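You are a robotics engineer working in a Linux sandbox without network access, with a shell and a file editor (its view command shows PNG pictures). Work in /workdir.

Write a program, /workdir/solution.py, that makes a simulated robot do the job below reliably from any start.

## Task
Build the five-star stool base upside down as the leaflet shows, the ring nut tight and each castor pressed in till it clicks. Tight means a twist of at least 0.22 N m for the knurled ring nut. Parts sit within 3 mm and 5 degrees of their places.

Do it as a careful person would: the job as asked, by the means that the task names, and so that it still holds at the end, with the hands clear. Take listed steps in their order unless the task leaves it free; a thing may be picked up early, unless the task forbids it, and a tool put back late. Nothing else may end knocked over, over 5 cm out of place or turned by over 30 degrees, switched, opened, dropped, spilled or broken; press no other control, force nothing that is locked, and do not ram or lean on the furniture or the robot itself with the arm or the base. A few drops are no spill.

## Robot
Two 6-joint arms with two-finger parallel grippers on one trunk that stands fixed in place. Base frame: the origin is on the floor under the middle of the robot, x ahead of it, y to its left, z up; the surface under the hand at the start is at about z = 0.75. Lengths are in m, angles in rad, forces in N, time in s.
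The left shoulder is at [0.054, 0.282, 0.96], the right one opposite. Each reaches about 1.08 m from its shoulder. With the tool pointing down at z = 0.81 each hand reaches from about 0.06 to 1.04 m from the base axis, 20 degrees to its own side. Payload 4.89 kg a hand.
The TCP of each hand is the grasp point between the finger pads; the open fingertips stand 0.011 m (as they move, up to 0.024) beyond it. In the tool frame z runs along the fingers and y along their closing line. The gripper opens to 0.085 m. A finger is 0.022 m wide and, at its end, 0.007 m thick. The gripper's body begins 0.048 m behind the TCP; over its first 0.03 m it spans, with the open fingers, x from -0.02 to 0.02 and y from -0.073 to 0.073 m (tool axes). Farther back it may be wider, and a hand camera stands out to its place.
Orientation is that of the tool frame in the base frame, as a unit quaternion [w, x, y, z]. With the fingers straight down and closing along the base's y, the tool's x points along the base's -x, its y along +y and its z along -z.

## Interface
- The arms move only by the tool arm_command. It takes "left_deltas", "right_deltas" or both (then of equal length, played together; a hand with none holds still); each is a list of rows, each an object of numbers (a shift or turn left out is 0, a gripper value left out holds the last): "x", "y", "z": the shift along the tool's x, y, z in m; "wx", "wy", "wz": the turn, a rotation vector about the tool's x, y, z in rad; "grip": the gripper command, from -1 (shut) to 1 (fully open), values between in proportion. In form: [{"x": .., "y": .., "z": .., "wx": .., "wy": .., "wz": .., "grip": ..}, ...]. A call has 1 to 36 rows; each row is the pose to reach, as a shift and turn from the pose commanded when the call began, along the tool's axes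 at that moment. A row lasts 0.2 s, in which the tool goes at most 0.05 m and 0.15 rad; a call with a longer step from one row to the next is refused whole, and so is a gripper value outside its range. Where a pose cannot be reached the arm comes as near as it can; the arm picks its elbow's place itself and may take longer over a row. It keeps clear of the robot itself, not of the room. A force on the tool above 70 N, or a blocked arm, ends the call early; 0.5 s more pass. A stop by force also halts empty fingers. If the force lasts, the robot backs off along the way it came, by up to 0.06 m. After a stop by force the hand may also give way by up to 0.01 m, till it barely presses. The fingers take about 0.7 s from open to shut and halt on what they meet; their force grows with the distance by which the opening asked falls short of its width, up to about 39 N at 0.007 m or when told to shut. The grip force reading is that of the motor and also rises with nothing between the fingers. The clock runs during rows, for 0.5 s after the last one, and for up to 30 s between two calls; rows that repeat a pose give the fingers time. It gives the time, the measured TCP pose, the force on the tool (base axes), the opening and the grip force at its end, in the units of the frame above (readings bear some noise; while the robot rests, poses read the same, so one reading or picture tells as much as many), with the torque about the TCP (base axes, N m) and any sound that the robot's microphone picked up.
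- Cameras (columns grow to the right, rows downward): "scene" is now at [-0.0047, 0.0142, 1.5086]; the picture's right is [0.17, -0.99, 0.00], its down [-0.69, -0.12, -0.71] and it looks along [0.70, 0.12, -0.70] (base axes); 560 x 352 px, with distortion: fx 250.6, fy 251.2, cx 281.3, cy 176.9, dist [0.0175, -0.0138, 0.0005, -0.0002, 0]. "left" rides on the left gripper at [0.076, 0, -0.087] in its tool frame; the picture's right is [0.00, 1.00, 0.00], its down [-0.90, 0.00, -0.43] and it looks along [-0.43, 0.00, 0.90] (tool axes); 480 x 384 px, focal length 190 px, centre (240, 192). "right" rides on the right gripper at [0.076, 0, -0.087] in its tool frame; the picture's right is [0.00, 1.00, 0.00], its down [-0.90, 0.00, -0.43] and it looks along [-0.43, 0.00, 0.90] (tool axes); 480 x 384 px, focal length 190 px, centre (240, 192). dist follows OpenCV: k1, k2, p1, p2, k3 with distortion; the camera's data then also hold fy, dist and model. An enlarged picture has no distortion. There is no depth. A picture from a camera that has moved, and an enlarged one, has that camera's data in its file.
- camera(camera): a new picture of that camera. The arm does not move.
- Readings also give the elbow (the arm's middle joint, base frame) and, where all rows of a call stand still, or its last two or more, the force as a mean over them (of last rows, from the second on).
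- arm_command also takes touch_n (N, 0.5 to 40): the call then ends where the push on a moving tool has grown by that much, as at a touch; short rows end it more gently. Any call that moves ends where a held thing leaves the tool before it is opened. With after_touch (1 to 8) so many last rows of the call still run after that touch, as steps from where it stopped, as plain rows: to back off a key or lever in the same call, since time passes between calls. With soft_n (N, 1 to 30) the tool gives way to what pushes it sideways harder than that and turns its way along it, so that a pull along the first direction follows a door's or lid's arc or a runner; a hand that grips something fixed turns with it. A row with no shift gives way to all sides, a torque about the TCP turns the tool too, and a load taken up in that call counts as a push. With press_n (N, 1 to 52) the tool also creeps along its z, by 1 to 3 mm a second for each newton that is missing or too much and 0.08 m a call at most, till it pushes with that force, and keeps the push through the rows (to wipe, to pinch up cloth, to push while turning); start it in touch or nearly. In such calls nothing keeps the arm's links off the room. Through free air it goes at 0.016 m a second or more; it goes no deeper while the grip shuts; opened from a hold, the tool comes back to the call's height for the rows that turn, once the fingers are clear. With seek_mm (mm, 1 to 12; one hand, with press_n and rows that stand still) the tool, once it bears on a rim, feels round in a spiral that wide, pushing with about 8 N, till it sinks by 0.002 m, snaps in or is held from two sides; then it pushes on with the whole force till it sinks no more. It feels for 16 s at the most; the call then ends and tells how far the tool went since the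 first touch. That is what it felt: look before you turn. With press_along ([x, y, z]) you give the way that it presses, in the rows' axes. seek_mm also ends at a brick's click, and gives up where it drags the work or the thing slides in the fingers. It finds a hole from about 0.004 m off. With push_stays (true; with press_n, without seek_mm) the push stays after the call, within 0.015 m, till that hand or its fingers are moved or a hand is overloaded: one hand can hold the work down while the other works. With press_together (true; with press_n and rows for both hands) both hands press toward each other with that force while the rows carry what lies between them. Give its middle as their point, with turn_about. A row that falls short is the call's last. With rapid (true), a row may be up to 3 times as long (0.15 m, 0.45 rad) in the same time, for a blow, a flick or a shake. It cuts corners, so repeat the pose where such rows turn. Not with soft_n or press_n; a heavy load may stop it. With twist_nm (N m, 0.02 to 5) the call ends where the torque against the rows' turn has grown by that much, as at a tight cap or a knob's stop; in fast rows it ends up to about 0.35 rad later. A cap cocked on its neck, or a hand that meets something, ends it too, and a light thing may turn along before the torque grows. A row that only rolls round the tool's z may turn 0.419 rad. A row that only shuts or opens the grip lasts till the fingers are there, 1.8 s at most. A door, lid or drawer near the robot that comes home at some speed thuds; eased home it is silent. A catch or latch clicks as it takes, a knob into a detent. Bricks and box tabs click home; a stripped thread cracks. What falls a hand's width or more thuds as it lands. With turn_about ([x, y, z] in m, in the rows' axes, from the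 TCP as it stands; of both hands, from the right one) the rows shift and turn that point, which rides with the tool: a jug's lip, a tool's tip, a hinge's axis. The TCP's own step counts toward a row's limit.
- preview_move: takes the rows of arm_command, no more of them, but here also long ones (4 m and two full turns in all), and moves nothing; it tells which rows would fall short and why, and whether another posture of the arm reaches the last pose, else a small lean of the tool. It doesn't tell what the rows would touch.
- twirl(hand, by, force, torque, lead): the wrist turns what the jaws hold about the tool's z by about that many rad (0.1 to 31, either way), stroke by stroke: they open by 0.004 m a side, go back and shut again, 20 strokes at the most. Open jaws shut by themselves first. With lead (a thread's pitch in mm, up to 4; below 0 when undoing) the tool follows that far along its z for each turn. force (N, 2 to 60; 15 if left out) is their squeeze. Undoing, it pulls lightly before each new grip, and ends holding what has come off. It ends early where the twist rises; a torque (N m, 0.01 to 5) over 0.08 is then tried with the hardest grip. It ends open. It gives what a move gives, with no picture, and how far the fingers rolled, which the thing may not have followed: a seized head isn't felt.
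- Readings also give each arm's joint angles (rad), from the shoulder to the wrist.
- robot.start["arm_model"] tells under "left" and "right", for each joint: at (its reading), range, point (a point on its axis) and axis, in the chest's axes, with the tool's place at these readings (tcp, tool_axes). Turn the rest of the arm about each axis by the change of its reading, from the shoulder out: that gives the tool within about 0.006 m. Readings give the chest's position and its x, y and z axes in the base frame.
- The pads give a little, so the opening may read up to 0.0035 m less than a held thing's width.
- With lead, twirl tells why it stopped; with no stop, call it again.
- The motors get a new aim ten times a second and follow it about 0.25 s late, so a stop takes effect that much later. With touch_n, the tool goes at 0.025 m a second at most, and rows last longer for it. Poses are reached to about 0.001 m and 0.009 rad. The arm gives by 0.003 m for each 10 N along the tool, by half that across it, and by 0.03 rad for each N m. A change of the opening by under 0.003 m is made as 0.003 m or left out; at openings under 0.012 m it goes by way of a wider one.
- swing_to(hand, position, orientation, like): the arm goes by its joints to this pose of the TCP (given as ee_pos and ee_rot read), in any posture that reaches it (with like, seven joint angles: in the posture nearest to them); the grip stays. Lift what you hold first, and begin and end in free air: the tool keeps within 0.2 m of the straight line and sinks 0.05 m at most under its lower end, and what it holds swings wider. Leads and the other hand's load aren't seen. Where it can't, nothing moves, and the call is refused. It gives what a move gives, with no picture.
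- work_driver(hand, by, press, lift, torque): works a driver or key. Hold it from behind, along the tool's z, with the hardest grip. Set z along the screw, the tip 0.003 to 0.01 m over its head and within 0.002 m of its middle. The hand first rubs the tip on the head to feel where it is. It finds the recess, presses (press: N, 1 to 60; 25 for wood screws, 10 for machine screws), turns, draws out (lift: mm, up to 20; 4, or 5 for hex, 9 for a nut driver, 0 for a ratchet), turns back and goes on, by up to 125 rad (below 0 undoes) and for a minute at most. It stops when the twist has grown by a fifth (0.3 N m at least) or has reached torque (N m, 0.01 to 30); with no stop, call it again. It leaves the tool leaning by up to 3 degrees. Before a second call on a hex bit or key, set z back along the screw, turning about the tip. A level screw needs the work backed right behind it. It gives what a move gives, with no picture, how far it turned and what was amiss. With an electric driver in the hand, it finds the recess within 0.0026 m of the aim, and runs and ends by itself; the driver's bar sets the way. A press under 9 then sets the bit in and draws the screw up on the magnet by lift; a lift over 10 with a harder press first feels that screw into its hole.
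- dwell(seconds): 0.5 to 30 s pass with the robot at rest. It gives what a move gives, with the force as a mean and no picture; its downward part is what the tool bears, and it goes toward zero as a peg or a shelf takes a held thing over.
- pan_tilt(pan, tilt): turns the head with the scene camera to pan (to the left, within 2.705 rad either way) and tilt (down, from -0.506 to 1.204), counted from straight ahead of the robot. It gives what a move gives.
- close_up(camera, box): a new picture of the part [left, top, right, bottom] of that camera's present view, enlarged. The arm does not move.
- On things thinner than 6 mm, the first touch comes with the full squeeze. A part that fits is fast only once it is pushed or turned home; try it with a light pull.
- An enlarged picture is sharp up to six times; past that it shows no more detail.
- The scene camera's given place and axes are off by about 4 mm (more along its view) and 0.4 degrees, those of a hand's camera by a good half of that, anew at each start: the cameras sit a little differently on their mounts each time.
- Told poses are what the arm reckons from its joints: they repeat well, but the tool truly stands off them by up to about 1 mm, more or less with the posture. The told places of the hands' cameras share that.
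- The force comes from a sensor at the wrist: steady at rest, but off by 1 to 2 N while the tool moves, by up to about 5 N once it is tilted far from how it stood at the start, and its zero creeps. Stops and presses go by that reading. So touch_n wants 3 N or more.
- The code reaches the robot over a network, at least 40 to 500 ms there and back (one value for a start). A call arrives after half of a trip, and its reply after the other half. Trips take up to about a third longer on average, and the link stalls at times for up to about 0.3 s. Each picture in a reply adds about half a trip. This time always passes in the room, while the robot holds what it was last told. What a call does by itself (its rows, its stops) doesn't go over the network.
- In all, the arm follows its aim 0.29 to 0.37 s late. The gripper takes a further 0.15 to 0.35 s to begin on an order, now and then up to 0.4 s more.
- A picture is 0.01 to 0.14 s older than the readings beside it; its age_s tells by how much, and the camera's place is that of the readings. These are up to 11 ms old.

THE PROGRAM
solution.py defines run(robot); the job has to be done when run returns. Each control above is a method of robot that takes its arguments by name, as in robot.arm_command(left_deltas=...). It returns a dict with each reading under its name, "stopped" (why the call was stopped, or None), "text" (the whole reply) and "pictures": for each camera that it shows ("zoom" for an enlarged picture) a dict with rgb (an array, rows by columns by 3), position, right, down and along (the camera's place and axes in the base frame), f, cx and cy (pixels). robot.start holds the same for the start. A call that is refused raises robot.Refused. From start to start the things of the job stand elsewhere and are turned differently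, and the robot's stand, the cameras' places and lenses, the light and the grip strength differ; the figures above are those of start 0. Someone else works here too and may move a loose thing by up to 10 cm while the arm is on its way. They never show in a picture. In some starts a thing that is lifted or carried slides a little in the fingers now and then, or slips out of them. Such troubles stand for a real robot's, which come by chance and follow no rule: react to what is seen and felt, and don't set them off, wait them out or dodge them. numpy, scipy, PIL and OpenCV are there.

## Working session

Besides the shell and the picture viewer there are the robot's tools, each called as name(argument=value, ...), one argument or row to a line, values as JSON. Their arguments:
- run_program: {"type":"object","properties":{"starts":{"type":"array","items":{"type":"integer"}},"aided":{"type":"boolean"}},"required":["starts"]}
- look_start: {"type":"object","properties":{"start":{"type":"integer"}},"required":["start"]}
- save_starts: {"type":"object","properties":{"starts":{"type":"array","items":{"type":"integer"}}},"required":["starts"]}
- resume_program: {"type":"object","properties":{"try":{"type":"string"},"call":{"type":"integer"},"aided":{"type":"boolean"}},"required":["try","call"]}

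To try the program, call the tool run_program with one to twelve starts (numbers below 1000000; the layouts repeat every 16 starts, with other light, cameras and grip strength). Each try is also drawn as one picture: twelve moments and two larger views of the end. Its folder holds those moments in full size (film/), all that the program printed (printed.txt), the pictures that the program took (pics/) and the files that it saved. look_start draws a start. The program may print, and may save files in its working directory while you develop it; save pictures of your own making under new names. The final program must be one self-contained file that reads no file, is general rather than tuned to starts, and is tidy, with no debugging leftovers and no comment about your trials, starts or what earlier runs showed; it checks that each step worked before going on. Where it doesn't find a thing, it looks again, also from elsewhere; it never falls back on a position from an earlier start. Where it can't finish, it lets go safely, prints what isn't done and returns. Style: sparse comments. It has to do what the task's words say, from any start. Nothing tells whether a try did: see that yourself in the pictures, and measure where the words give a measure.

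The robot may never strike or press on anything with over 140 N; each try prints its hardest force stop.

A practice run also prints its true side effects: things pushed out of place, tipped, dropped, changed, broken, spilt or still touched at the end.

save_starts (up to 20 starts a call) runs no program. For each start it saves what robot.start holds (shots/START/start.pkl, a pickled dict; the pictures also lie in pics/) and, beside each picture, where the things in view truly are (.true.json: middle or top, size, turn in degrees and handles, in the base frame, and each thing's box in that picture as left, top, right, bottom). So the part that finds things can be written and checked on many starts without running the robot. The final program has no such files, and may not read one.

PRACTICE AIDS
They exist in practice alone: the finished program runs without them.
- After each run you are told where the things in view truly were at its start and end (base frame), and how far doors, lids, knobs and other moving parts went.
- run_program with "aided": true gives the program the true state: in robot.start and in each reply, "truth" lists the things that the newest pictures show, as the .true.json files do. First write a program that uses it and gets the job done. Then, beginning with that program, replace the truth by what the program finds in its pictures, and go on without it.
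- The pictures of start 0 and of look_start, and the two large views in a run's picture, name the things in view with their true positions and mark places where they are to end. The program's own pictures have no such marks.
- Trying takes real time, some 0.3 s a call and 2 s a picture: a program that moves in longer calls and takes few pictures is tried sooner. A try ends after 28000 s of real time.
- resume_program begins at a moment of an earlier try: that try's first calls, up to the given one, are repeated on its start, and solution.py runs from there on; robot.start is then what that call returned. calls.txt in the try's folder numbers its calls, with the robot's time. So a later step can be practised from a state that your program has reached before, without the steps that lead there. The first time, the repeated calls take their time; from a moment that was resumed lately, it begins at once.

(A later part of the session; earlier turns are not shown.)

```bash
cd /workdir && cat src/70_job.py
```

```text
# ---------------------------------------------------------------- the job

PITCH = 3.0
TIGHT = 0.45


def lifted(pose, height):
    """The tool drawn off upward, in the plane of its pads."""
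    return shift(unit(Z - pose[2, 1] * pose[:3, 1]) * height) @ pose


def require(condition, trouble):
    if not condition:
        raise Setback(trouble)
    return condition


class Job:
    def __init__(self, robot):
        self.robot = robot
        self.hands = self.left, self.right = Hand(robot, 'left', 1), Hand(robot, 'right', -1)
        self.bench = Bench()
        self.planner = Planner(self.bench, self.hands)
        self.unsure = True
        self.viewpoints = cycle([(555, 0), (555, 30), (520, -50), (580, 70)])

    # moving

    def travel(self, hand, goal, gap=None):
        """Goes to the goal, as low as what lies on the way allows."""
        path = hand.route(goal)
        for height in np.arange(path[:, 2, 3].min(), 1100, 8):
            path[:, 2, 3] = np.maximum(path[:, 2, 3], height)
            room = self.planner.clearance(hand, path, max(gap or 0, hand.gap), [hand.load]).min()
            if hand.load:
                room = min(room, self.bench.room(apply(path @ hand.hold, hand.load.shape.hull), [hand.load]).min())
            if room > (16 if hand.load else 30):
                break
        require(hand.move(path[0], *path[::3], path[-1], goal, gap=gap), 'the way was not clear, or the part slipped')

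    def park(self, hand):
        if not hand.parked:
            self.travel(hand, shift(430, 50 + 670 * hand.side, 1150) @ DOWN)
            hand.parked = True

    def use(self, hand):
        self.park(self.right if hand is self.left else self.left)
        hand.parked = False

    def release(self, hand, opening):
        hand.load = None
        hand.grip(opening)
        hand.move(lifted(hand.pose, 45), pace=25)

    # looking

    def view_from(self, hand, place):
        self.travel(hand, shift(place) @ tilted(-10) @ shift(-hand.camera[:3, 3]), OPEN)

    def overview(self):
        """Wide and enlarged pictures of the whole bench, each time from another viewpoint."""
        wide, tiles = [], []
        x, aside = next(self.viewpoints)
        for hand, y in sorted([(self.left, 470), (self.right, -150)], key=lambda entry: entry[0].parked):
            hand.parked = False
            self.view_from(hand, (x, y + aside, 1280))
            wide.append(hand.look())
            hand.cast = wide[-1].cast()
            tiles += [hand.look(np.array([(ahead, y + side + half, TABLE + 20) for half in (-215, 215)]))
                      for ahead in (625, 900) for side in (-160, 160)]
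        return wide, tiles

    def survey(self):
        """Looks over the whole bench, and brings what is known of it up to date."""
        bench, (wide, tiles) = self.bench, self.overview()
        for shape in LEG_BOARD, CASTOR_BOARD, LEAFLET:
            bench.find(shape, 1, wide)
        require(len(bench.all(LEG_BOARD, CASTOR_BOARD)) == 2, 'a board was not found')
        if bench.seated(HUB):
            self.check_star()
        for thing in bench.loose(*KIT):
            if fit(thing.shape, thing.pose, best_views(tiles + wide, thing.shape, thing.pose), LEVEL).score < 0.7:
                bench.things.remove(thing)
        for shape in sorted(KIT, key=lambda shape: -shape.radius):
            bench.find(shape, KIT[shape], tiles + wide)

    def check_star(self):
        """Finds what is built so far, and forgets the parts that no longer sit in it."""
        self.use(self.left)
        centre = self.bench.seated(HUB)[0].middle
        self.view_from(self.left, (centre[0] - 70, centre[1], 1200))
        view = self.left.look(centre + disc(300, 100))
        require(self.bench.follow_star(view), 'the base was not found')
        for leg in self.bench.seated(LEG):
            self.measure(leg, view, FLAT)

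    def match(self, thing, view, spread):
        view.screens[1:] = [(other.shape, other.pose) for other in self.bench.all(*KIT) if other is not thing]
        match = settle(thing.shape, fit(thing.shape, thing.pose, [view], spread), [view], spread)
        if spread is FREE and thing is not view.hand.load:
            match = flattened(thing.shape, match, [view])
        note(thing, view, match)  # DEV
        return match

    def measure(self, thing, view, spread=FREE):
        match = self.match(thing, view, spread)
        expected = thing.home and apart(thing.shape, match.pose, thing.pose) < 2.5
        found = match.score > (0.42 if expected else 0.62)
        if found:
            self.bench.displace(thing, match.pose)
        return found

    def inspect(self, hand, thing, spread=FREE):
        return self.measure(thing, hand.look(around(thing.middle, thing.shape.radius + 12)), spread)

    def search_near(self, hand, thing):
        """Looks round the place where the thing was."""
        self.bench.things.remove(thing)
        self.bench.mishaps.append(thing.middle)
        self.view_from(hand, thing.middle + (-110, 0, 330))
        count = len(self.bench.all(thing.shape)) + 1
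        require(self.bench.find(thing.shape, count, [hand.look(thing.middle + disc(130 + thing.shape.radius, 20))]),
                f'a {thing.shape.name} is not where it was')
        return self.bench.things[-1]

    def calibrate(self, hand, shape):
        """Finds how the camera sits on its mount, from views of one part from several sides."""
        things = require(self.bench.loose(shape), f'a {shape.name} was not found')
        thing = min(things, key=lambda it: norm(it.middle - hand.base) + 300 * self.bench.failures(it))
        views, poses = [], []
        self.use(hand)
        self.bench.mishaps.append(thing.middle)
        for yaw, tilt in (100, 10), (0, 20), (-100, 10), (0, -15):
            tool = shift(thing.middle) @ turn(Z * yaw * DEG) @ tilted(tilt) @ shift(-15, 0, -125)
            lean = np.cross(unit(thing.middle - hand.base), Z) * 4 * DEG
            for _ in range(12):
                if hand.posture(tool[None]).slack < 15:
                    tool = about(thing.middle, lean) @ tool
            self.travel(hand, tool, OPEN)
            views.append(hand.look(around(thing.middle, thing.shape.radius + 10)))
            require(self.measure(thing, views[-1]), f'a {thing.shape.name} is not where it was')
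            poses.append(thing.pose)
        match = fit_mount(shape, poses, views)
        log('mount', hand.name, hand.mount[:3, 3], rotvec(hand.mount) / DEG, match.score, match.pose[:3, 3])  # DEV
        if match.score < 0.8:
            hand.mount = np.eye(4)
            raise Setback('the views do not agree')
        hand.calibrated = True
        self.bench.mishaps.pop()

    # handling

    def approach(self, things, choose):
        """Brings a hand over one of the things, and gives the plan that a close look bears out."""
        plan = require(choose(things), f'no way to take a {things[0].shape.name}')
        for turn_number in range(5):
            hand, thing = plan.hand, plan.thing
            self.use(hand)
            self.travel(hand, lifted(thing.pose @ plan.grip.pose, 55), plan.opening)
            seen = self.inspect(hand, thing)
            thing = thing if seen else self.search_near(hand, thing)
            plan = require(choose([thing]), f'no way to take a {thing.shape.name}')
            change = inv(hand.pose) @ lifted(thing.pose @ plan.grip.pose, 55)
            if seen and plan.hand is hand and (norm(rotvec(change)) < 0.4 or turn_number > 1):
                return plan
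        raise Setback(f'a {things[0].shape.name} keeps moving')

    def grasp(self, hand, thing, tool, width, opening):
        if norm(rotvec(inv(hand.pose) @ tool)) > 0.4:
            self.travel(hand, lifted(tool, 50), opening)
        hand.move(lifted(tool, 48), gap=opening)
        require(hand.move(tool, touch_n=8), f'the fingers met something at a {thing.shape.name}')
        hand.grip(0)
        log('  grip', hand.gap, width, hand.force)  # DEV
        require(abs(hand.gap - width) < 4.5, f'the fingers missed a {thing.shape.name}')

    def carry(self, things, choose):
        plan = self.approach(things, choose)
        hand, thing, grip = plan.hand, plan.thing, plan.grip
        log('carry', thing.shape.name, hand.name, 'cost', plan.cost, thing.middle, 'to', 'seat' if plan.seat else 'spot', plan.goal[:3, 3], 'tilts', 180 - tilt_of(thing.pose @ grip.pose) / DEG, 180 - tilt_of(plan.goal @ grip.pose) / DEG)  # DEV
        self.bench.mishaps.append(thing.middle)
        self.grasp(hand, thing, thing.pose @ grip.pose, grip.width, plan.opening)
        hand.load, hand.hold = thing, inv(grip.pose)
        require(hand.move(shift(Z * 24) @ hand.pose, pace=13), f'a {thing.shape.name} slipped')
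        if plan.seat:
            self.insert(plan)
        else:
            self.set_down(hand, plan.goal)
            if thing.shape is HUB:
                thing.seat, thing.home = Seat(None, plan.goal), True
        self.bench.mishaps.pop()

    def set_down(self, hand, pose):
        thing = hand.load
        self.travel(hand, shift(Z * 20) @ pose @ inv(hand.hold))
        hand.move(shift(Z * -3) @ pose @ inv(hand.hold), touch_n=4)
        self.release(hand, hand.gap + 14)
        thing.pose = pose

    def line_up(self, hand, seat):
        """Sets the held part just over its seat, with both in one picture. Gives the pose that it is to reach."""
        thing, parent = hand.load, seat.parent
        for _ in range(4):
            mouth = apply(parent.pose @ seat.place, Z * 20)
            view = hand.look(np.vstack([around(thing.middle, thing.shape.radius + 6),
                                        around(mouth, 30 if thing.shape in (SLEEVE, CASTOR) else 65)]))
            require(self.measure(thing, view), f'a {thing.shape.name} shifted in the fingers')
            hand.hold = inv(hand.pose) @ thing.pose
            require(self.measure(parent, view, FLAT), f'the {parent.shape.name} is not where it was')
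            goal = parent.pose @ seat.place
            if thing.shape is not LEG:
                goal = shift(goal[:3, 3]) @ turn(bend(thing.pose[:3, 2], Z)) @ attitude_of(thing.pose)
            over = shift(Z * (thing.shape.stroke + 4)) @ goal
            close = apart(thing.shape, thing.pose, over) < 3
            log('  off', thing.pose[:3, 3] - goal[:3, 3], rotvec(inv(goal) @ thing.pose) / DEG)  # DEV
            require(hand.align(over @ inv(hand.hold)), f'a {thing.shape.name} could not be lined up')
            if close:
                break
        return goal

    def insert(self, plan):
        hand, thing, shape = plan.hand, plan.thing, plan.thing.shape
        self.travel(hand, shift(Z * (shape.stroke + 16)) @ plan.goal @ inv(hand.hold))
        for _ in range(4):
            goal = self.line_up(hand, plan.seat)
            over, weight = hand.pose, hand.force[2]
            require(hand.move(shift(Z * (-6 if shape is NUT else -10)) @ over, pace=3.5), f'a {shape.name} slipped')
            log('  enter', thing.pose[:3, 3] - goal[:3, 3], hand.force, weight)  # DEV
            if hand.force[2] - weight < 4:
                break
            hand.move(over)
        else:
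            raise Setback(f'a {shape.name} would not go in')
        hand.move(shift(Z * (goal[2, 3] - thing.pose[2, 3] - 2)) @ hand.pose, touch_n=6)
        log('  down', thing.pose[:3, 3] - goal[:3, 3], hand.force)  # DEV
        thing.seat = plan.seat
        if plan.grip is PRESS_GRIP:
            return self.press(hand, thing)
        self.release(hand, plan.grip.width + 10)
        if shape not in (NUT, CASTOR):
            self.confirm(hand, thing, goal)

    def confirm(self, hand, thing, goal):
        """Checks by sight that the part sits fully down in its seat."""
        thing.pose = goal
        view = hand.look(around(thing.middle, thing.shape.radius + 12))
        seated, free = self.match(thing, view, FLAT), self.match(thing, view, FREE)
        thing.home = (seated.score > max(0.55, free.score - 0.15) and apart(thing.shape, seated.pose, goal) < 5
                      and (free.score < seated.score + 0.04 or apply(free.pose, thing.shape.middle)[2] < thing.middle[2] + 2.5))
        thing.pose = seated.pose if thing.home else free.pose
        if not thing.home:
            thing.seat = None
            raise Setback(f'a {thing.shape.name} is not down in its seat')

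    def tighten(self, nut):
        """Runs the nut down stroke by stroke, slowly near the end, till the wrist feels it tight."""
        hand, plate, grip = self.left, nut.seat.parent, GRIPS[NUT][0]
        self.use(hand)

        def start():
            tool = shift(nut.pose[:3, 3]) @ grip.pose
            return tool @ turn(Z * (hand.posture(tool[None]).roll[0] - 2.8))

        def screw(angle, swing, **options):
            steps = np.linspace(0, angle, int(angle / swing) + 2)[1:]
            return hand.move(*[hand.pose @ shift(Z * a * PITCH / 2 / np.pi) @ turn(Z * a) for a in steps], swing=0.4, **options)

        self.travel(hand, lifted(start(), 20), 72)
        for _ in range(8):
            view = hand.look(around(plate.middle + Z * 8, 56))
            require(self.measure(nut, view) and self.measure(plate, view, FLAT), 'the nut is not on the spigot')
            free = (nut.pose[2, 3] - plate.pose[2, 3] - 16.5) / PITCH * 2 * np.pi
            hand.align(start())
            rest = hand.torque[2]
            hand.grip(0)
            log('  nut', free, hand.gap, hand.force, hand.torque)  # DEV
            require(abs(hand.gap - grip.width) < 4.5, 'the fingers missed the nut')
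            quick = np.clip(free, 0.1, 5.3)
            if not (screw(quick, 0.14, twist_nm=0.25) and screw(5.4 - quick, 0.06, twist_nm=0.25)):
                for force in 12, 20, 28:
                    log('  twist', hand.torque, hand.posture(hand.pose[None]).roll)  # DEV
                    hand.move(*[hand.pose] * 4, press_n=force, push_stays=True)
                    for _ in range(8):
                        screw(0.012, 0.012, press_n=force, push_stays=True)
                        log('  twist', hand.force, hand.torque, hand.posture(hand.pose[None]).roll * 100, hand.pose[:3, 3])  # DEV
                        nut.home = hand.torque[2] - rest > TIGHT and free < 7
                        if nut.home:
                            break
                    if nut.home:
                        break
                self.release(hand, 72)
                require(nut.home, 'the nut is not tight')
                self.inspect(hand, nut)
                return self.check_star()
            nut.pose = shift(Z * -5.4 * PITCH / 2 / np.pi) @ nut.pose
            hand.grip(72)
            hand.move(*[hand.pose @ turn(Z * -a) for a in np.linspace(0, 5.4, 15)[1:]], swing=0.4)
        raise Setback('the nut does not run down')

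    def regrip(self, castor):
        """Takes a castor that stands loose in its sleeve from straight above, and presses it."""
        hand, sleeve = self.left, castor.seat.parent
        self.use(hand)

        def tool():
            upright = shift(sleeve.pose[:2, 3], castor.pose[2, 3]) @ turn(bend(castor.pose[:3, 2], Z)) @ attitude_of(castor.pose)
            tools = upright @ np.array(spins(180)) @ PRESS_GRIP.pose
            return tools[np.argmin(self.planner.strain(hand, tools) + (0, 1.5))]

        self.travel(hand, lifted(tool(), 55), 70)
        if not self.inspect(hand, castor) or tilt_of(castor.pose) > 0.3:
            castor.seat = None
            raise Setback('a castor does not stand in its sleeve')
        self.grasp(hand, castor, tool(), PRESS_GRIP.width, 70)
        hand.load, hand.hold = castor, inv(hand.pose) @ castor.pose
        self.press(hand, castor)

    def press(self, hand, castor):
        """Swivels the held castor to trail outward, and presses it till it clicks."""
        sleeve = castor.seat.parent
        outward, trail = sleeve.seat.parent.pose[:3, 0], castor.pose[:3, 0]
        roll = hand.posture(hand.pose[None]).roll[0]
        wanted = (roll + np.arctan2(np.cross(trail, outward)[2], trail @ outward) + np.pi) % (2 * np.pi) - np.pi
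        hand.move(*hand.route(hand.pose @ turn(Z * (roll - np.clip(wanted, -2.95, 2.95))))[3::3])
        log('  swivelled', castor.pose[:3, 3] - sleeve.pose[:3, 3], hand.force, hand.torque)  # DEV
        for force in 10, 20, 30, 40, 50:
            hand.move(*[hand.pose] * 6, press_n=force)
            log('  press', force, castor.pose[:3, 3] - sleeve.pose[:3, 3], hand.force)  # DEV
            castor.home = 'click' in hand.reply.get('heard', '')
            if castor.home:
                break
        self.release(hand, 66)
        self.inspect(hand, castor)
        require(castor.home, 'a castor did not click')

    # the order of work

    def let_go(self):
        """Lays down whatever a hand holds, and draws the hands off."""
        for hand in self.hands:
            if hand.load and hand.gap > 5 and not hand.load.seat:
                thing = hand.load
                spot = min(self.planner.spots(thing), key=lambda entry: norm(entry[1] - thing.middle))[1]
                self.set_down(hand, shift(spot[:2] - thing.middle[:2], TABLE - thing.shape.bottom(thing.pose)) @ thing.pose)
            elif hand.pose[2, 3] < 950:
                self.release(hand, hand.gap + 12)

    def advance(self, shape):
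        """Takes the next step toward having all parts of that shape home."""
        bench, planner = self.bench, self.planner
        if self.unsure:
            self.let_go()
            self.survey()
            if not self.left.calibrated:
                self.calibrate(self.right, CASTOR)
                self.calibrate(self.left, HUB)
                return bench.things.clear()
            self.unsure = False
        for thing in bench.seated(shape):
            if not thing.home:
                return self.tighten(thing) if shape is NUT else self.regrip(thing)
        things = require(bench.loose(shape), f'a {shape.name} was not found')
        if shape is HUB:
            planner.choose_site()
        if shape in (HUB, LEG) and planner.in_the_way():
            return self.carry(planner.in_the_way(), planner.aside)
        self.carry(things, lambda these: planner.to_seat(these) or planner.aside(these))

    def lacking(self, shape):
        return KIT[shape] - sum(thing.home for thing in self.bench.seated(shape))

    def build(self):
        for shape in KIT:
            setbacks = 0
            for _ in range(40):
                if not self.lacking(shape) or setbacks > 3:
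                    break
                try:
                    self.advance(shape)
                    checkpoint(self)  # DEV
                except (Setback, self.robot.Refused) as trouble:
                    print(f'Trying again: {trouble}.')
                    log('SETBACK', trouble)  # DEV
                    self.unsure, setbacks = True, setbacks + 1
            if self.lacking(shape):
                break


def run(robot):
    job = Job(robot)
    job.build()
    job.let_go()
    for hand in job.hands:
        job.park(hand)
    undone = [f'{job.lacking(shape)} x {shape.name}' for shape in KIT if job.lacking(shape)]
    print('Not fitted: ' + ', '.join(undone) if undone else 'The base is built.')
```

```bash
cd /workdir && cat src/30_vision.py src/40_bench.py
```

```text
# ---------------------------------------------------------------- vision

Match = namedtuple('Match', 'pose score')
CHROMA = {'green': (-0.17, -0.11), 'wood': (0.1, -0.25), 'grey': (0.0, 0.0), 'red': (0.6, -0.08),
          'orange': (0.38, -0.45), 'blue': (-0.18, 0.28)}
FREE = (20, 20, 20, 0.3, 0.3, 0.3)
NEAR = (20, 20, 2.5, 0.3, 0.3, 0.3)
LEVEL = (20, 20, 2.5, 0.0002, 0.0002, 0.3)
FLAT = (20, 20, 0.3, 0.0002, 0.0002, 0.3)
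BINS = 12


class View:
    """One picture of a hand's camera."""

    def __init__(self, picture, hand):
        self.rgb, self.f, self.hand = np.asarray(picture['rgb'], np.float32), picture['f'], hand
        self.centre = np.array([picture['cx'], picture['cy']]) - 0.5
        self.size = np.array(self.rgb.shape[1::-1])
        self.told = camera_pose(picture)
        self.screens = []
        self.maps = {}

    @property
    def pose(self):
        return self.told @ self.hand.mount

    @property
    def eye(self):
        return self.pose[:3, 3]

    def project(self, points):
        pose = self.pose
        local = (points - pose[:3, 3]) @ pose[:3, :3]
        return local[..., :2] / np.maximum(local[..., 2:], 1) * self.f + self.centre

    def ground(self, pixels, height):
        rays = np.column_stack([(pixels - self.centre) / self.f, np.ones(len(pixels))]) @ self.pose[:3, :3].T
        return self.eye + rays * (height - self.eye[2]) / np.minimum(rays[:, 2:], -0.01)

    def inset(self, points):
        pixels = self.project(points)
        return np.minimum(pixels, self.size - 1 - pixels).min(axis=-1)

    def scale(self, points):
        return self.f / np.maximum((points - self.eye) @ self.pose[:3, 2], 1)

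    def merit(self, points, shape):
        """How well a part at these places shows: large, and not cut off."""
        whole = self.inset(points) / self.scale(points) / min(0.85 * shape.radius, 80)
        return self.f / norm(points - self.eye, axis=-1) ** 2 * np.clip(whole, 0, 1) ** 4

    def screened(self, points):
        """Which points lie behind the fingers or another known thing."""
        hidden = np.zeros(len(points), bool)
        rays = unit(self.eye - points)
        for shape, pose in self.screens:
            offset = apply(pose, shape.middle) - points
            along = (offset * rays).sum(axis=1)
            near = (norm(offset - rays * along[:, None], axis=1) < shape.radius) & (along > -shape.radius)
            if near.any():
                steps = np.maximum(along[near, None] + np.arange(-shape.radius, shape.radius, 3), 2.5)
                probes = points[near, None] + rays[near, None] * steps[..., None]
                hidden[near] |= (shape.distance(pose, probes) < np.minimum(steps / 10 - 0.5, 0.7)).any(axis=1)
        return hidden

    @cached_property
    def gradient(self):
        soft = cv2.GaussianBlur(np.sqrt(self.rgb + 4) * 16, (0, 0), 0.8)
        return cv2.Sobel(soft, -1, 1, 0) / 8, cv2.Sobel(soft, -1, 0, 1) / 8

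    @cached_property
    def noise(self):
        return max(2.5, 3.2 * np.percentile(norm(np.dstack(self.gradient), axis=2), 25))

    @cached_property
    def tones(self):
        soft = np.log(cv2.GaussianBlur(self.rgb, (0, 0), 1.0) + 6)
        return soft[..., 1], soft[..., ::2] - soft[..., 1:2]

    def cast(self):
        """The camera's colour cast, from the green of the bench."""
        chroma = self.tones[1].reshape(-1, 2)
        greenness = np.minimum(-chroma[:, 0], -chroma[:, 1])
        return np.median(chroma[greenness > np.percentile(greenness, 82)], axis=0) - CHROMA['green']

    @cached_property
    def colours(self):
        light, chroma = self.tones
        kind = norm(chroma[..., None, :] - self.hand.cast - np.float32([*CHROMA.values()]), axis=3).argmin(axis=2)
        masks = {name: kind == k for k, name in enumerate(CHROMA)}
        bench = kind < 2
        light = light - np.median((light - 0.15 * kind)[bench] if bench.any() else light)
        masks['dark'], masks['light'] = masks['grey'] & (light < 0.05), masks['grey'] & (light > -0.1)
        return masks

    def share(self, colours, points, width):
        """How much of a patch of that width round each point has one of the colours."""
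        mask = np.any([self.colours[c] for c in colours], axis=0).astype(np.float32)
        side = int(width * self.scale(points.mean(axis=0))) | 1
        u, v = np.clip(np.rint(self.project(points)), 0, self.size - 1).astype(int).T
        return cv2.blur(mask, (side, side))[v, u]

    def nearness(self, blur):
        """For each edge direction, how near each pixel is to such an edge; -1 beyond the picture."""
        blur = 1.4 ** round(np.log(max(blur, 1)) / np.log(1.4))
        if blur not in self.maps:
            gx, gy = self.gradient
            strongest = (gx * gx + gy * gy).argmax(axis=2)[..., None]
            gx, gy = (np.take_along_axis(g, strongest, 2)[..., 0] for g in (gx, gy))
            found = cv2.Canny(np.int16(gx * 50), np.int16(gy * 50), 30 * self.noise, 50 * self.noise,
                              L2gradient=True) > 0
            angle = np.arctan2(gy, gx) / np.pi * BINS
            maps = []
            for k in range(BINS):
                alike = found & (np.abs((angle - k + BINS / 2) % BINS - BINS / 2) < 1.3)
                near = np.exp(-0.5 * (cv2.distanceTransform(np.uint8(~alike), cv2.DIST_L2, 3).clip(0, 99) / blur) ** 2)
                maps.append(np.pad(np.int8(near * 100), 1, constant_values=-1))
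            self.maps[blur] = np.array(maps)
        return self.maps[blur]

    def edges_near(self, pixels, normals, reach):
        """The offset along each normal to the likeliest edge, and whether there is one."""
        steps = np.linspace(-reach, reach, 2 * int(min(4 * reach, 24)) + 1)
        probes = (pixels[:, None] + normals[:, None] * steps[:, None]).astype(np.float32)
        gx, gy = (cv2.remap(g, probes, None, cv2.INTER_CUBIC) for g in self.gradient)
        nx, ny = normals.T[..., None, None]
        across, along = norm(gx * nx + gy * ny, axis=2), norm(gy * nx - gx * ny, axis=2)
        peak = (across > self.noise) & (along < 0.5 * across)
        peak[:, 1:-1] &= (across[:, 1:-1] >= across[:, :-2]) & (across[:, 1:-1] > across[:, 2:])
        peak[:, [0, -1]] = False
        merit = peak * np.sqrt(across) * np.exp(-(steps / reach) ** 2)
        return steps[merit.argmax(axis=1)], peak.any(axis=1)

    def visible(self, shape, pose):
        edges = shape.outline(apply(inv(pose), self.eye))
        edges = edges[self.inset(apply(pose, edges[:, :3])) > 3]
        return edges[~self.screened(apply(pose, edges[:, :3]))]

    def trace(self, pose, edges):
        points = apply(pose, edges[:, :3])
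        pixels = self.project(points)
        tangents = unit(self.project(points + 0.1 * edges[:, 3:] @ pose[:3, :3].T) - pixels)
        return points, pixels, tangents[:, ::-1] * (-1, 1)


def camera_pose(picture):
    axes = np.column_stack([picture[k] for k in ('right', 'down', 'along')])
    return frame(*Rotation.from_matrix(axes).as_matrix().T, np.array(picture['position']) * 1000)


def best_views(views, shape, pose):
    """The view that shows the part best, and that camera's more enlarged ones that show its middle."""
    middle = apply(pose, shape.middle)
    best = max(views, key=lambda view: view.merit(middle, shape))
    return [best] + [view for view in views if view.hand is best.hand and view.f > 1.5 * best.f and view.inset(middle) > 0]


def support(shape, pose, views):
    """The share of the part's outline that the pictures confirm."""
    hits = [np.zeros(3)]
    for view in views:
        edges = view.visible(shape, pose)
        if len(edges):
            points, pixels, normals = view.trace(pose, edges)
            hits.append(view.edges_near(pixels, normals, max(1.3, 0.55 * view.scale(points[0])))[1])
    return np.hstack(hits).mean()


def misfit(view, pose, edges, pivot, reach):
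    """Edge errors in pixels, and their slopes by a move of the part and by one of the camera."""
    points, pixels, normals = view.trace(pose, edges)
    reach = max(reach * view.scale(pivot), 1.8)
    offsets, found = view.edges_near(pixels, normals, reach)
    axes = view.pose[:3, :3]
    local = (points - view.eye) @ axes
    slope = np.column_stack([normals, -(normals * local[:, :2]).sum(axis=1) / local[:, 2]]) * view.f / local[:, 2:]
    by_part = np.hstack([slope @ axes.T, np.cross(points - pivot, slope @ axes.T)])
    by_camera = -np.hstack([slope, np.cross(local, slope)])
    return np.column_stack([offsets, 0 * offsets + 0.22 * reach, by_part, by_camera])[found]


def solve(rows, spread, drift):
    """A robust least-squares step, held to a prior of that spread from which it has drifted so far."""
    offsets, widths, slopes = rows[:, 0], rows[:, 1], rows[:, 2:2 + len(spread)]
    stiffness = (1.5 / np.array(spread)) ** 2
    step = np.zeros(len(spread))
    for power in (0.5, 1, 1, 1, 2, 2):
        weights = (1 + ((offsets - slopes @ step) / widths) ** 2) ** -power
        step = np.linalg.solve(slopes.T @ (slopes * weights[:, None]) + np.diag(stiffness),
                               slopes.T @ (weights * offsets) - stiffness * drift)
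    return step


def fit(shape, pose, views, spread=FREE, reaches=(3, 2.5, 2, 1.5, 1, 1, 0.6, 0.5)):
    drift = np.zeros(6)
    for k, reach in enumerate(reaches):
        if k % 3 == 0:
            seen = [(view, view.visible(shape, pose)) for view in views]
        pivot = apply(pose, shape.middle)
        rows = [misfit(view, pose, edges, pivot, reach) for view, edges in seen if len(edges)]
        if not rows:
            return Match(pose, 0.0)
        step = solve(np.vstack(rows), spread, drift)
        drift += step
        pose = shift(step[:3]) @ about(pivot, step[3:]) @ pose
    return Match(pose, support(shape, pose, views))


def fit_mount(shape, poses, views):
    """Corrects the mount of the camera, so that the poses of one part in these views agree."""
    hand, pose = views[0].hand, poses[0]
    for reach, tolerance in (0.6, 100), (1, 1), (0.6, 1), (0.5, 1):
        pivot, rows = apply(pose, shape.middle), []
        for own, view in zip(poses, views):
            rows.append(misfit(view, own, view.visible(shape, own), pivot, reach))
            rows[-1][:, 0] += rows[-1][:, 2:8] @ np.r_[apply(own, shape.middle) - pivot, rotvec(own @ inv(pose))]
            rows[-1][:, 1] *= tolerance
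        drift = np.r_[np.zeros(6), hand.mount[:3, 3], rotvec(hand.mount)]
        step = solve(np.vstack(rows), FREE + (2.5, 2.5, 5, 0.005, 0.005, 0.005), drift)
        pose = shift(step[:3]) @ about(pivot, step[3:6]) @ pose
        poses = [pose] * len(views)
        hand.mount = hand.mount @ shift(step[6:9]) @ turn(step[9:])
    return Match(pose, support(shape, pose, views))


def rank(shape, view, attitude, places, blur):
    """How well the outline matches with the part's middle at each of these nearby places."""
    centre = places.mean(axis=0)
    pose = shift(centre) @ attitude @ shift(-shape.middle)
    edges = shape.sketch(apply(inv(pose), view.eye))
    points, _, normals = view.trace(pose, edges)
    maps = view.nearness(blur * view.scale(centre))
    bins = np.rint(np.arctan2(normals[:, 1], normals[:, 0]) / np.pi * BINS).astype(np.int32) % BINS
    axes = view.pose[:3, :3]
    body, moves = np.float32((points - view.eye) @ axes), np.float32((places - centre) @ axes)
    zoom = np.float32(view.f) / (moves[:, 2:] + body[:, 2])
    u, v = (((moves[:, k, None] + body[:, k]) * zoom + np.float32(view.centre[k] + 1.5))
            .clip(0, int(view.size[k]) + 1).astype(np.int32) for k in (0, 1))
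    values = maps.take((bins * maps.shape[1] + v) * maps.shape[2] + u)
    return values.sum(axis=1) / np.maximum((values >= 0).sum(axis=1), 0.8 * len(edges)) / 100


def propose(shape, view, trials, blur):
    """Rough matches, best first, from (attitude, places) trials."""
    rough = []
    for attitude, places in trials:
        scores = rank(shape, view, attitude, places, blur)
        rough.append(Match(shift(places[scores.argmax()]) @ attitude @ shift(-shape.middle), scores.max()))
    return sorted(rough, key=lambda match: -match.score)


def apart(shape, a, b):
    """How far two poses of a part differ, in mm at its ends."""
    ends = shape.middle + shape.radius * np.array([Z, -Z] if shape.round else [X, -X, Y, Z])
    return norm(apply(a, ends) - apply(b, ends), axis=1).max()


def distinct(shape, matches, count):
    kept = []
    for match in matches:
        if all(apart(shape, match.pose, other.pose) > 0.15 * shape.radius + 2 for other in kept):
            kept.append(match)
            if len(kept) == count:
                break
    return kept


def best_of(matches):
    return max(matches, key=lambda match: match.score, default=Match(None, 0.0))


def track(shape, views, attitudes, places, spread=FREE, tries=3):
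    """The best match among these attitudes and places of the part's middle, refined."""
    rough = propose(shape, views[0], [(attitude, places) for attitude in attitudes], 0.45 * shape.grain)
    return best_of(fit(shape, match.pose, views, spread) for match in distinct(shape, rough, tries))


def settle(shape, match, views, spread=FREE):
    """Improves a match by trying tilts, turns and shifts round it, as far as the spread allows."""
    free = spread[3] > 0.1
    yaws = (0,) if shape.round else (0, -5 / shape.radius, 5 / shape.radius)
    tilts = leans(7, 16) if free else leans()
    for _ in range(3):
        if match.score > 0.88:
            break
        middle = apply(match.pose, shape.middle)
        attitudes = [lean @ turn(Z * yaw) @ attitude_of(match.pose) for lean in tilts for yaw in yaws]
        depths = (0, -5, 5) if spread is FREE else (0,)
        places = np.vstack([middle + disc(10, 0.6 * shape.grain) + unit(middle - views[0].eye) * d for d in depths])
        twin = track(shape, views, [attitude_of(match.pose) @ twin for twin in shape.twins], middle[None], spread, 4)
        before, match = match, best_of([match, track(shape, views, attitudes, places, spread, 4)])
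        if twin.score > match.score + 0.03:
            match = twin
        if match.score < before.score + 0.02:
            break
    return match


def flattened(shape, match, views):
    """The match made level, where the pictures bear that out as well."""
    up = max((match.pose[:3, :3] @ rest[2, :3] for rest in shape.rests[:1 if shape.round else 2]), key=lambda v: v[2])
    middle, attitude = apply(match.pose, shape.middle), turn(bend(up, Z)) @ attitude_of(match.pose)
    flat = track(shape, views, [attitude], middle + disc(5, 1), LEVEL)
    return flat if flat.score > match.score - 0.04 else match


# ---------------------------------------------------------------- what lies on the bench

class Thing:
    def __init__(self, shape, pose):
        self.shape, self.pose = shape, pose
        self.seat, self.home = None, False

    @property
    def middle(self):
        return apply(self.pose, self.shape.middle)


class Bench:
    """The known things, and the search for those that are missing."""
    AREA = (510, 1130), (-460, 900)

    def __init__(self):
        self.things, self.mishaps = [], []

    def all(self, *shapes):
        return [thing for thing in self.things if thing.shape in shapes]

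    def loose(self, *shapes):
        return [thing for thing in self.all(*shapes) if thing.seat is None]

    def seated(self, *shapes):
        return [thing for thing in self.all(*shapes) if thing.seat]

    def failures(self, thing):
        """How often work on a thing at this place has failed."""
        return sum(norm(place - thing.middle) < 20 for place in self.mishaps)

    def floor(self, points):
        probes = points * (1, 1, 0) + Z * TABLE
        raised = [board.shape.distance(board.pose, probes) < 0 for board in self.all(LEG_BOARD, CASTOR_BOARD)]
        return TABLE + BOARD * np.any(raised, axis=0) + 0 * points[..., 2]

    def room(self, points, skip=(), radii=0.0):
        """The distance from each point to the nearest thing, reckoned up to 40 mm."""
        room = np.minimum(points[..., 2] - TABLE, 40 + radii)
        for thing in self.things:
            if thing not in skip:
                offsets = points - thing.middle
                near = np.einsum('...i,...i', offsets, offsets) < (1.2 * thing.shape.radius + 40 + radii) ** 2
                if near.any():
                    room[near] = np.minimum(room[near], thing.shape.distance(thing.pose, points[near]))
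        return room - radii

    def cells(self, shape, views):
        """Patches of the bench where the colours allow the part, each with its best view."""
        grid = np.meshgrid(*(np.arange(*span, shape.grain) for span in self.AREA), 0.0)
        places = np.stack(grid, axis=-1).reshape(-1, 3)
        places[:, 2] = self.floor(places) - shape.bottom(shape.rests[0] @ shift(-shape.middle))
        choice = np.argmax([view.merit(places, shape) for view in views], axis=0)
        for k, view in enumerate(views):
            mine = places[(choice == k) & (view.inset(places) > 8)]
            if len(mine):
                inner = view.share(shape.colours, mine, min(2 * shape.radius, 56))
                outer = view.share(shape.colours, mine, 5 * shape.radius)
                mine = mine[(inner > shape.cover) & (outer < 0.7)]
            for other in self.all(*KIT, LEAFLET) if shape in KIT else self.all(LEG_BOARD):
                mine = mine[other.shape.distance(other.pose, mine) > 1.6 * shape.grain]
            labels = (mine[:, :2] // (16 * shape.grain)) @ (1000, 1)
            for label in np.unique(labels):
                yield view, mine[labels == label]

    def trials(self, shape, places):
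        """The ways in which the part can rest at these places."""
        ground = places * (1, 1, 0) + self.floor(places)[:, None] * Z
        for rest in shape.rests:
            raised = ground - Z * shape.bottom(rest @ shift(-shape.middle))
            for yaw in shape.yaws:
                yield yaw @ rest, raised
        if shape is CASTOR:
            for hole in self.holes():
                if norm((places - hole)[:, :2], axis=1).min() < 22:
                    for yaw in shape.yaws:
                        yield yaw, hole + apply(yaw, shape.middle) + disc(6, 2)

    def holes(self):
        """Where the tip of an upright castor can be."""
        return ([apply(board.pose, (x, y, 12)) for board in self.all(CASTOR_BOARD) for x, y, *_ in HOLDERS]
                + [apply(sleeve.pose, Z * 7) for sleeve in self.seated(SLEEVE)])

    def find(self, shape, count, views):
        """Adds parts of that shape from the views until there are so many."""
        if len(self.all(shape)) >= count:
            return True
        rough = []
        for view, places in self.cells(shape, views):
            for match in distinct(shape, propose(shape, view, self.trials(shape, places), 0.5 * shape.grain), 2):
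                rough.append((match, best_views(views, shape, match.pose)))
        rough.sort(key=lambda entry: -entry[0].score)
        spread = NEAR if shape in KIT else FLAT
        reaches = shape.grain * np.array([1.3, 1, 0.8, 0.6, 0.5, 0.4, 0.3, 0.2])
        fine = [(fit(shape, match.pose, seen, spread, reaches), seen) for match, seen in rough[:8 + 8 * count]]
        fine.sort(key=lambda entry: 0.05 * self.failures(Thing(shape, entry[0].pose)) - entry[0].score)
        for match, seen in fine:
            if len(self.all(shape)) < count and match.score > 0.3 and self.vacant(shape, match.pose):
                if shape in KIT:
                    match = flattened(shape, settle(shape, match, seen, NEAR), seen)
                log('  cand', shape.name, apply(match.pose, shape.middle).round(), round(tilt_of(match.pose) / DEG), round(match.score, 2))  # DEV
                if match.score > shape.sure and self.vacant(shape, match.pose):
                    self.things.append(Thing(shape, match.pose))
        return len(self.all(shape)) == count

    def vacant(self, shape, pose):
        points = apply(pose, shape.hull)
        return all(np.mean(other.shape.distance(other.pose, points) < 1) < 0.2
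                   and norm(other.middle - apply(pose, shape.middle)) > 15 for other in self.all(*KIT))

    def follow_star(self, view):
        """Moves what is built so far to where the view shows it."""
        star, core = self.seated(*KIT), self.seated(PLATE) or self.seated(HUB)
        shape, middle = core[0].shape, core[0].middle
        match = best_of(track(shape, [view], shape.yaws, middle + spot + disc(45, 3), FLAT, 2) for spot in disc(125, 60))
        if match.score < 0.5:
            return False

        def fitness(angle):
            move = shift(apply(match.pose, shape.middle)[:2] - middle[:2], 0) @ about(middle, Z * angle)
            return sum(rank(part.shape, view, attitude_of(move @ part.pose), apply(move, [part.middle]), 3)[0]
                       for part in star), move

        move = max(map(fitness, np.arange(-36, 36) * DEG), key=lambda entry: entry[0])[1]
        log('  star', match.score, apply(move, middle) - middle, rotvec(move)[2] / DEG)  # DEV
        for part in star:
            part.pose = move @ part.pose
        return True

    def displace(self, thing, pose):
        """Gives a thing a new pose; what sits in it goes along."""
        for other in self.seated(*KIT):
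            if other.seat.parent is thing:
                self.displace(other, pose @ inv(thing.pose) @ other.pose)
        thing.pose = pose
```

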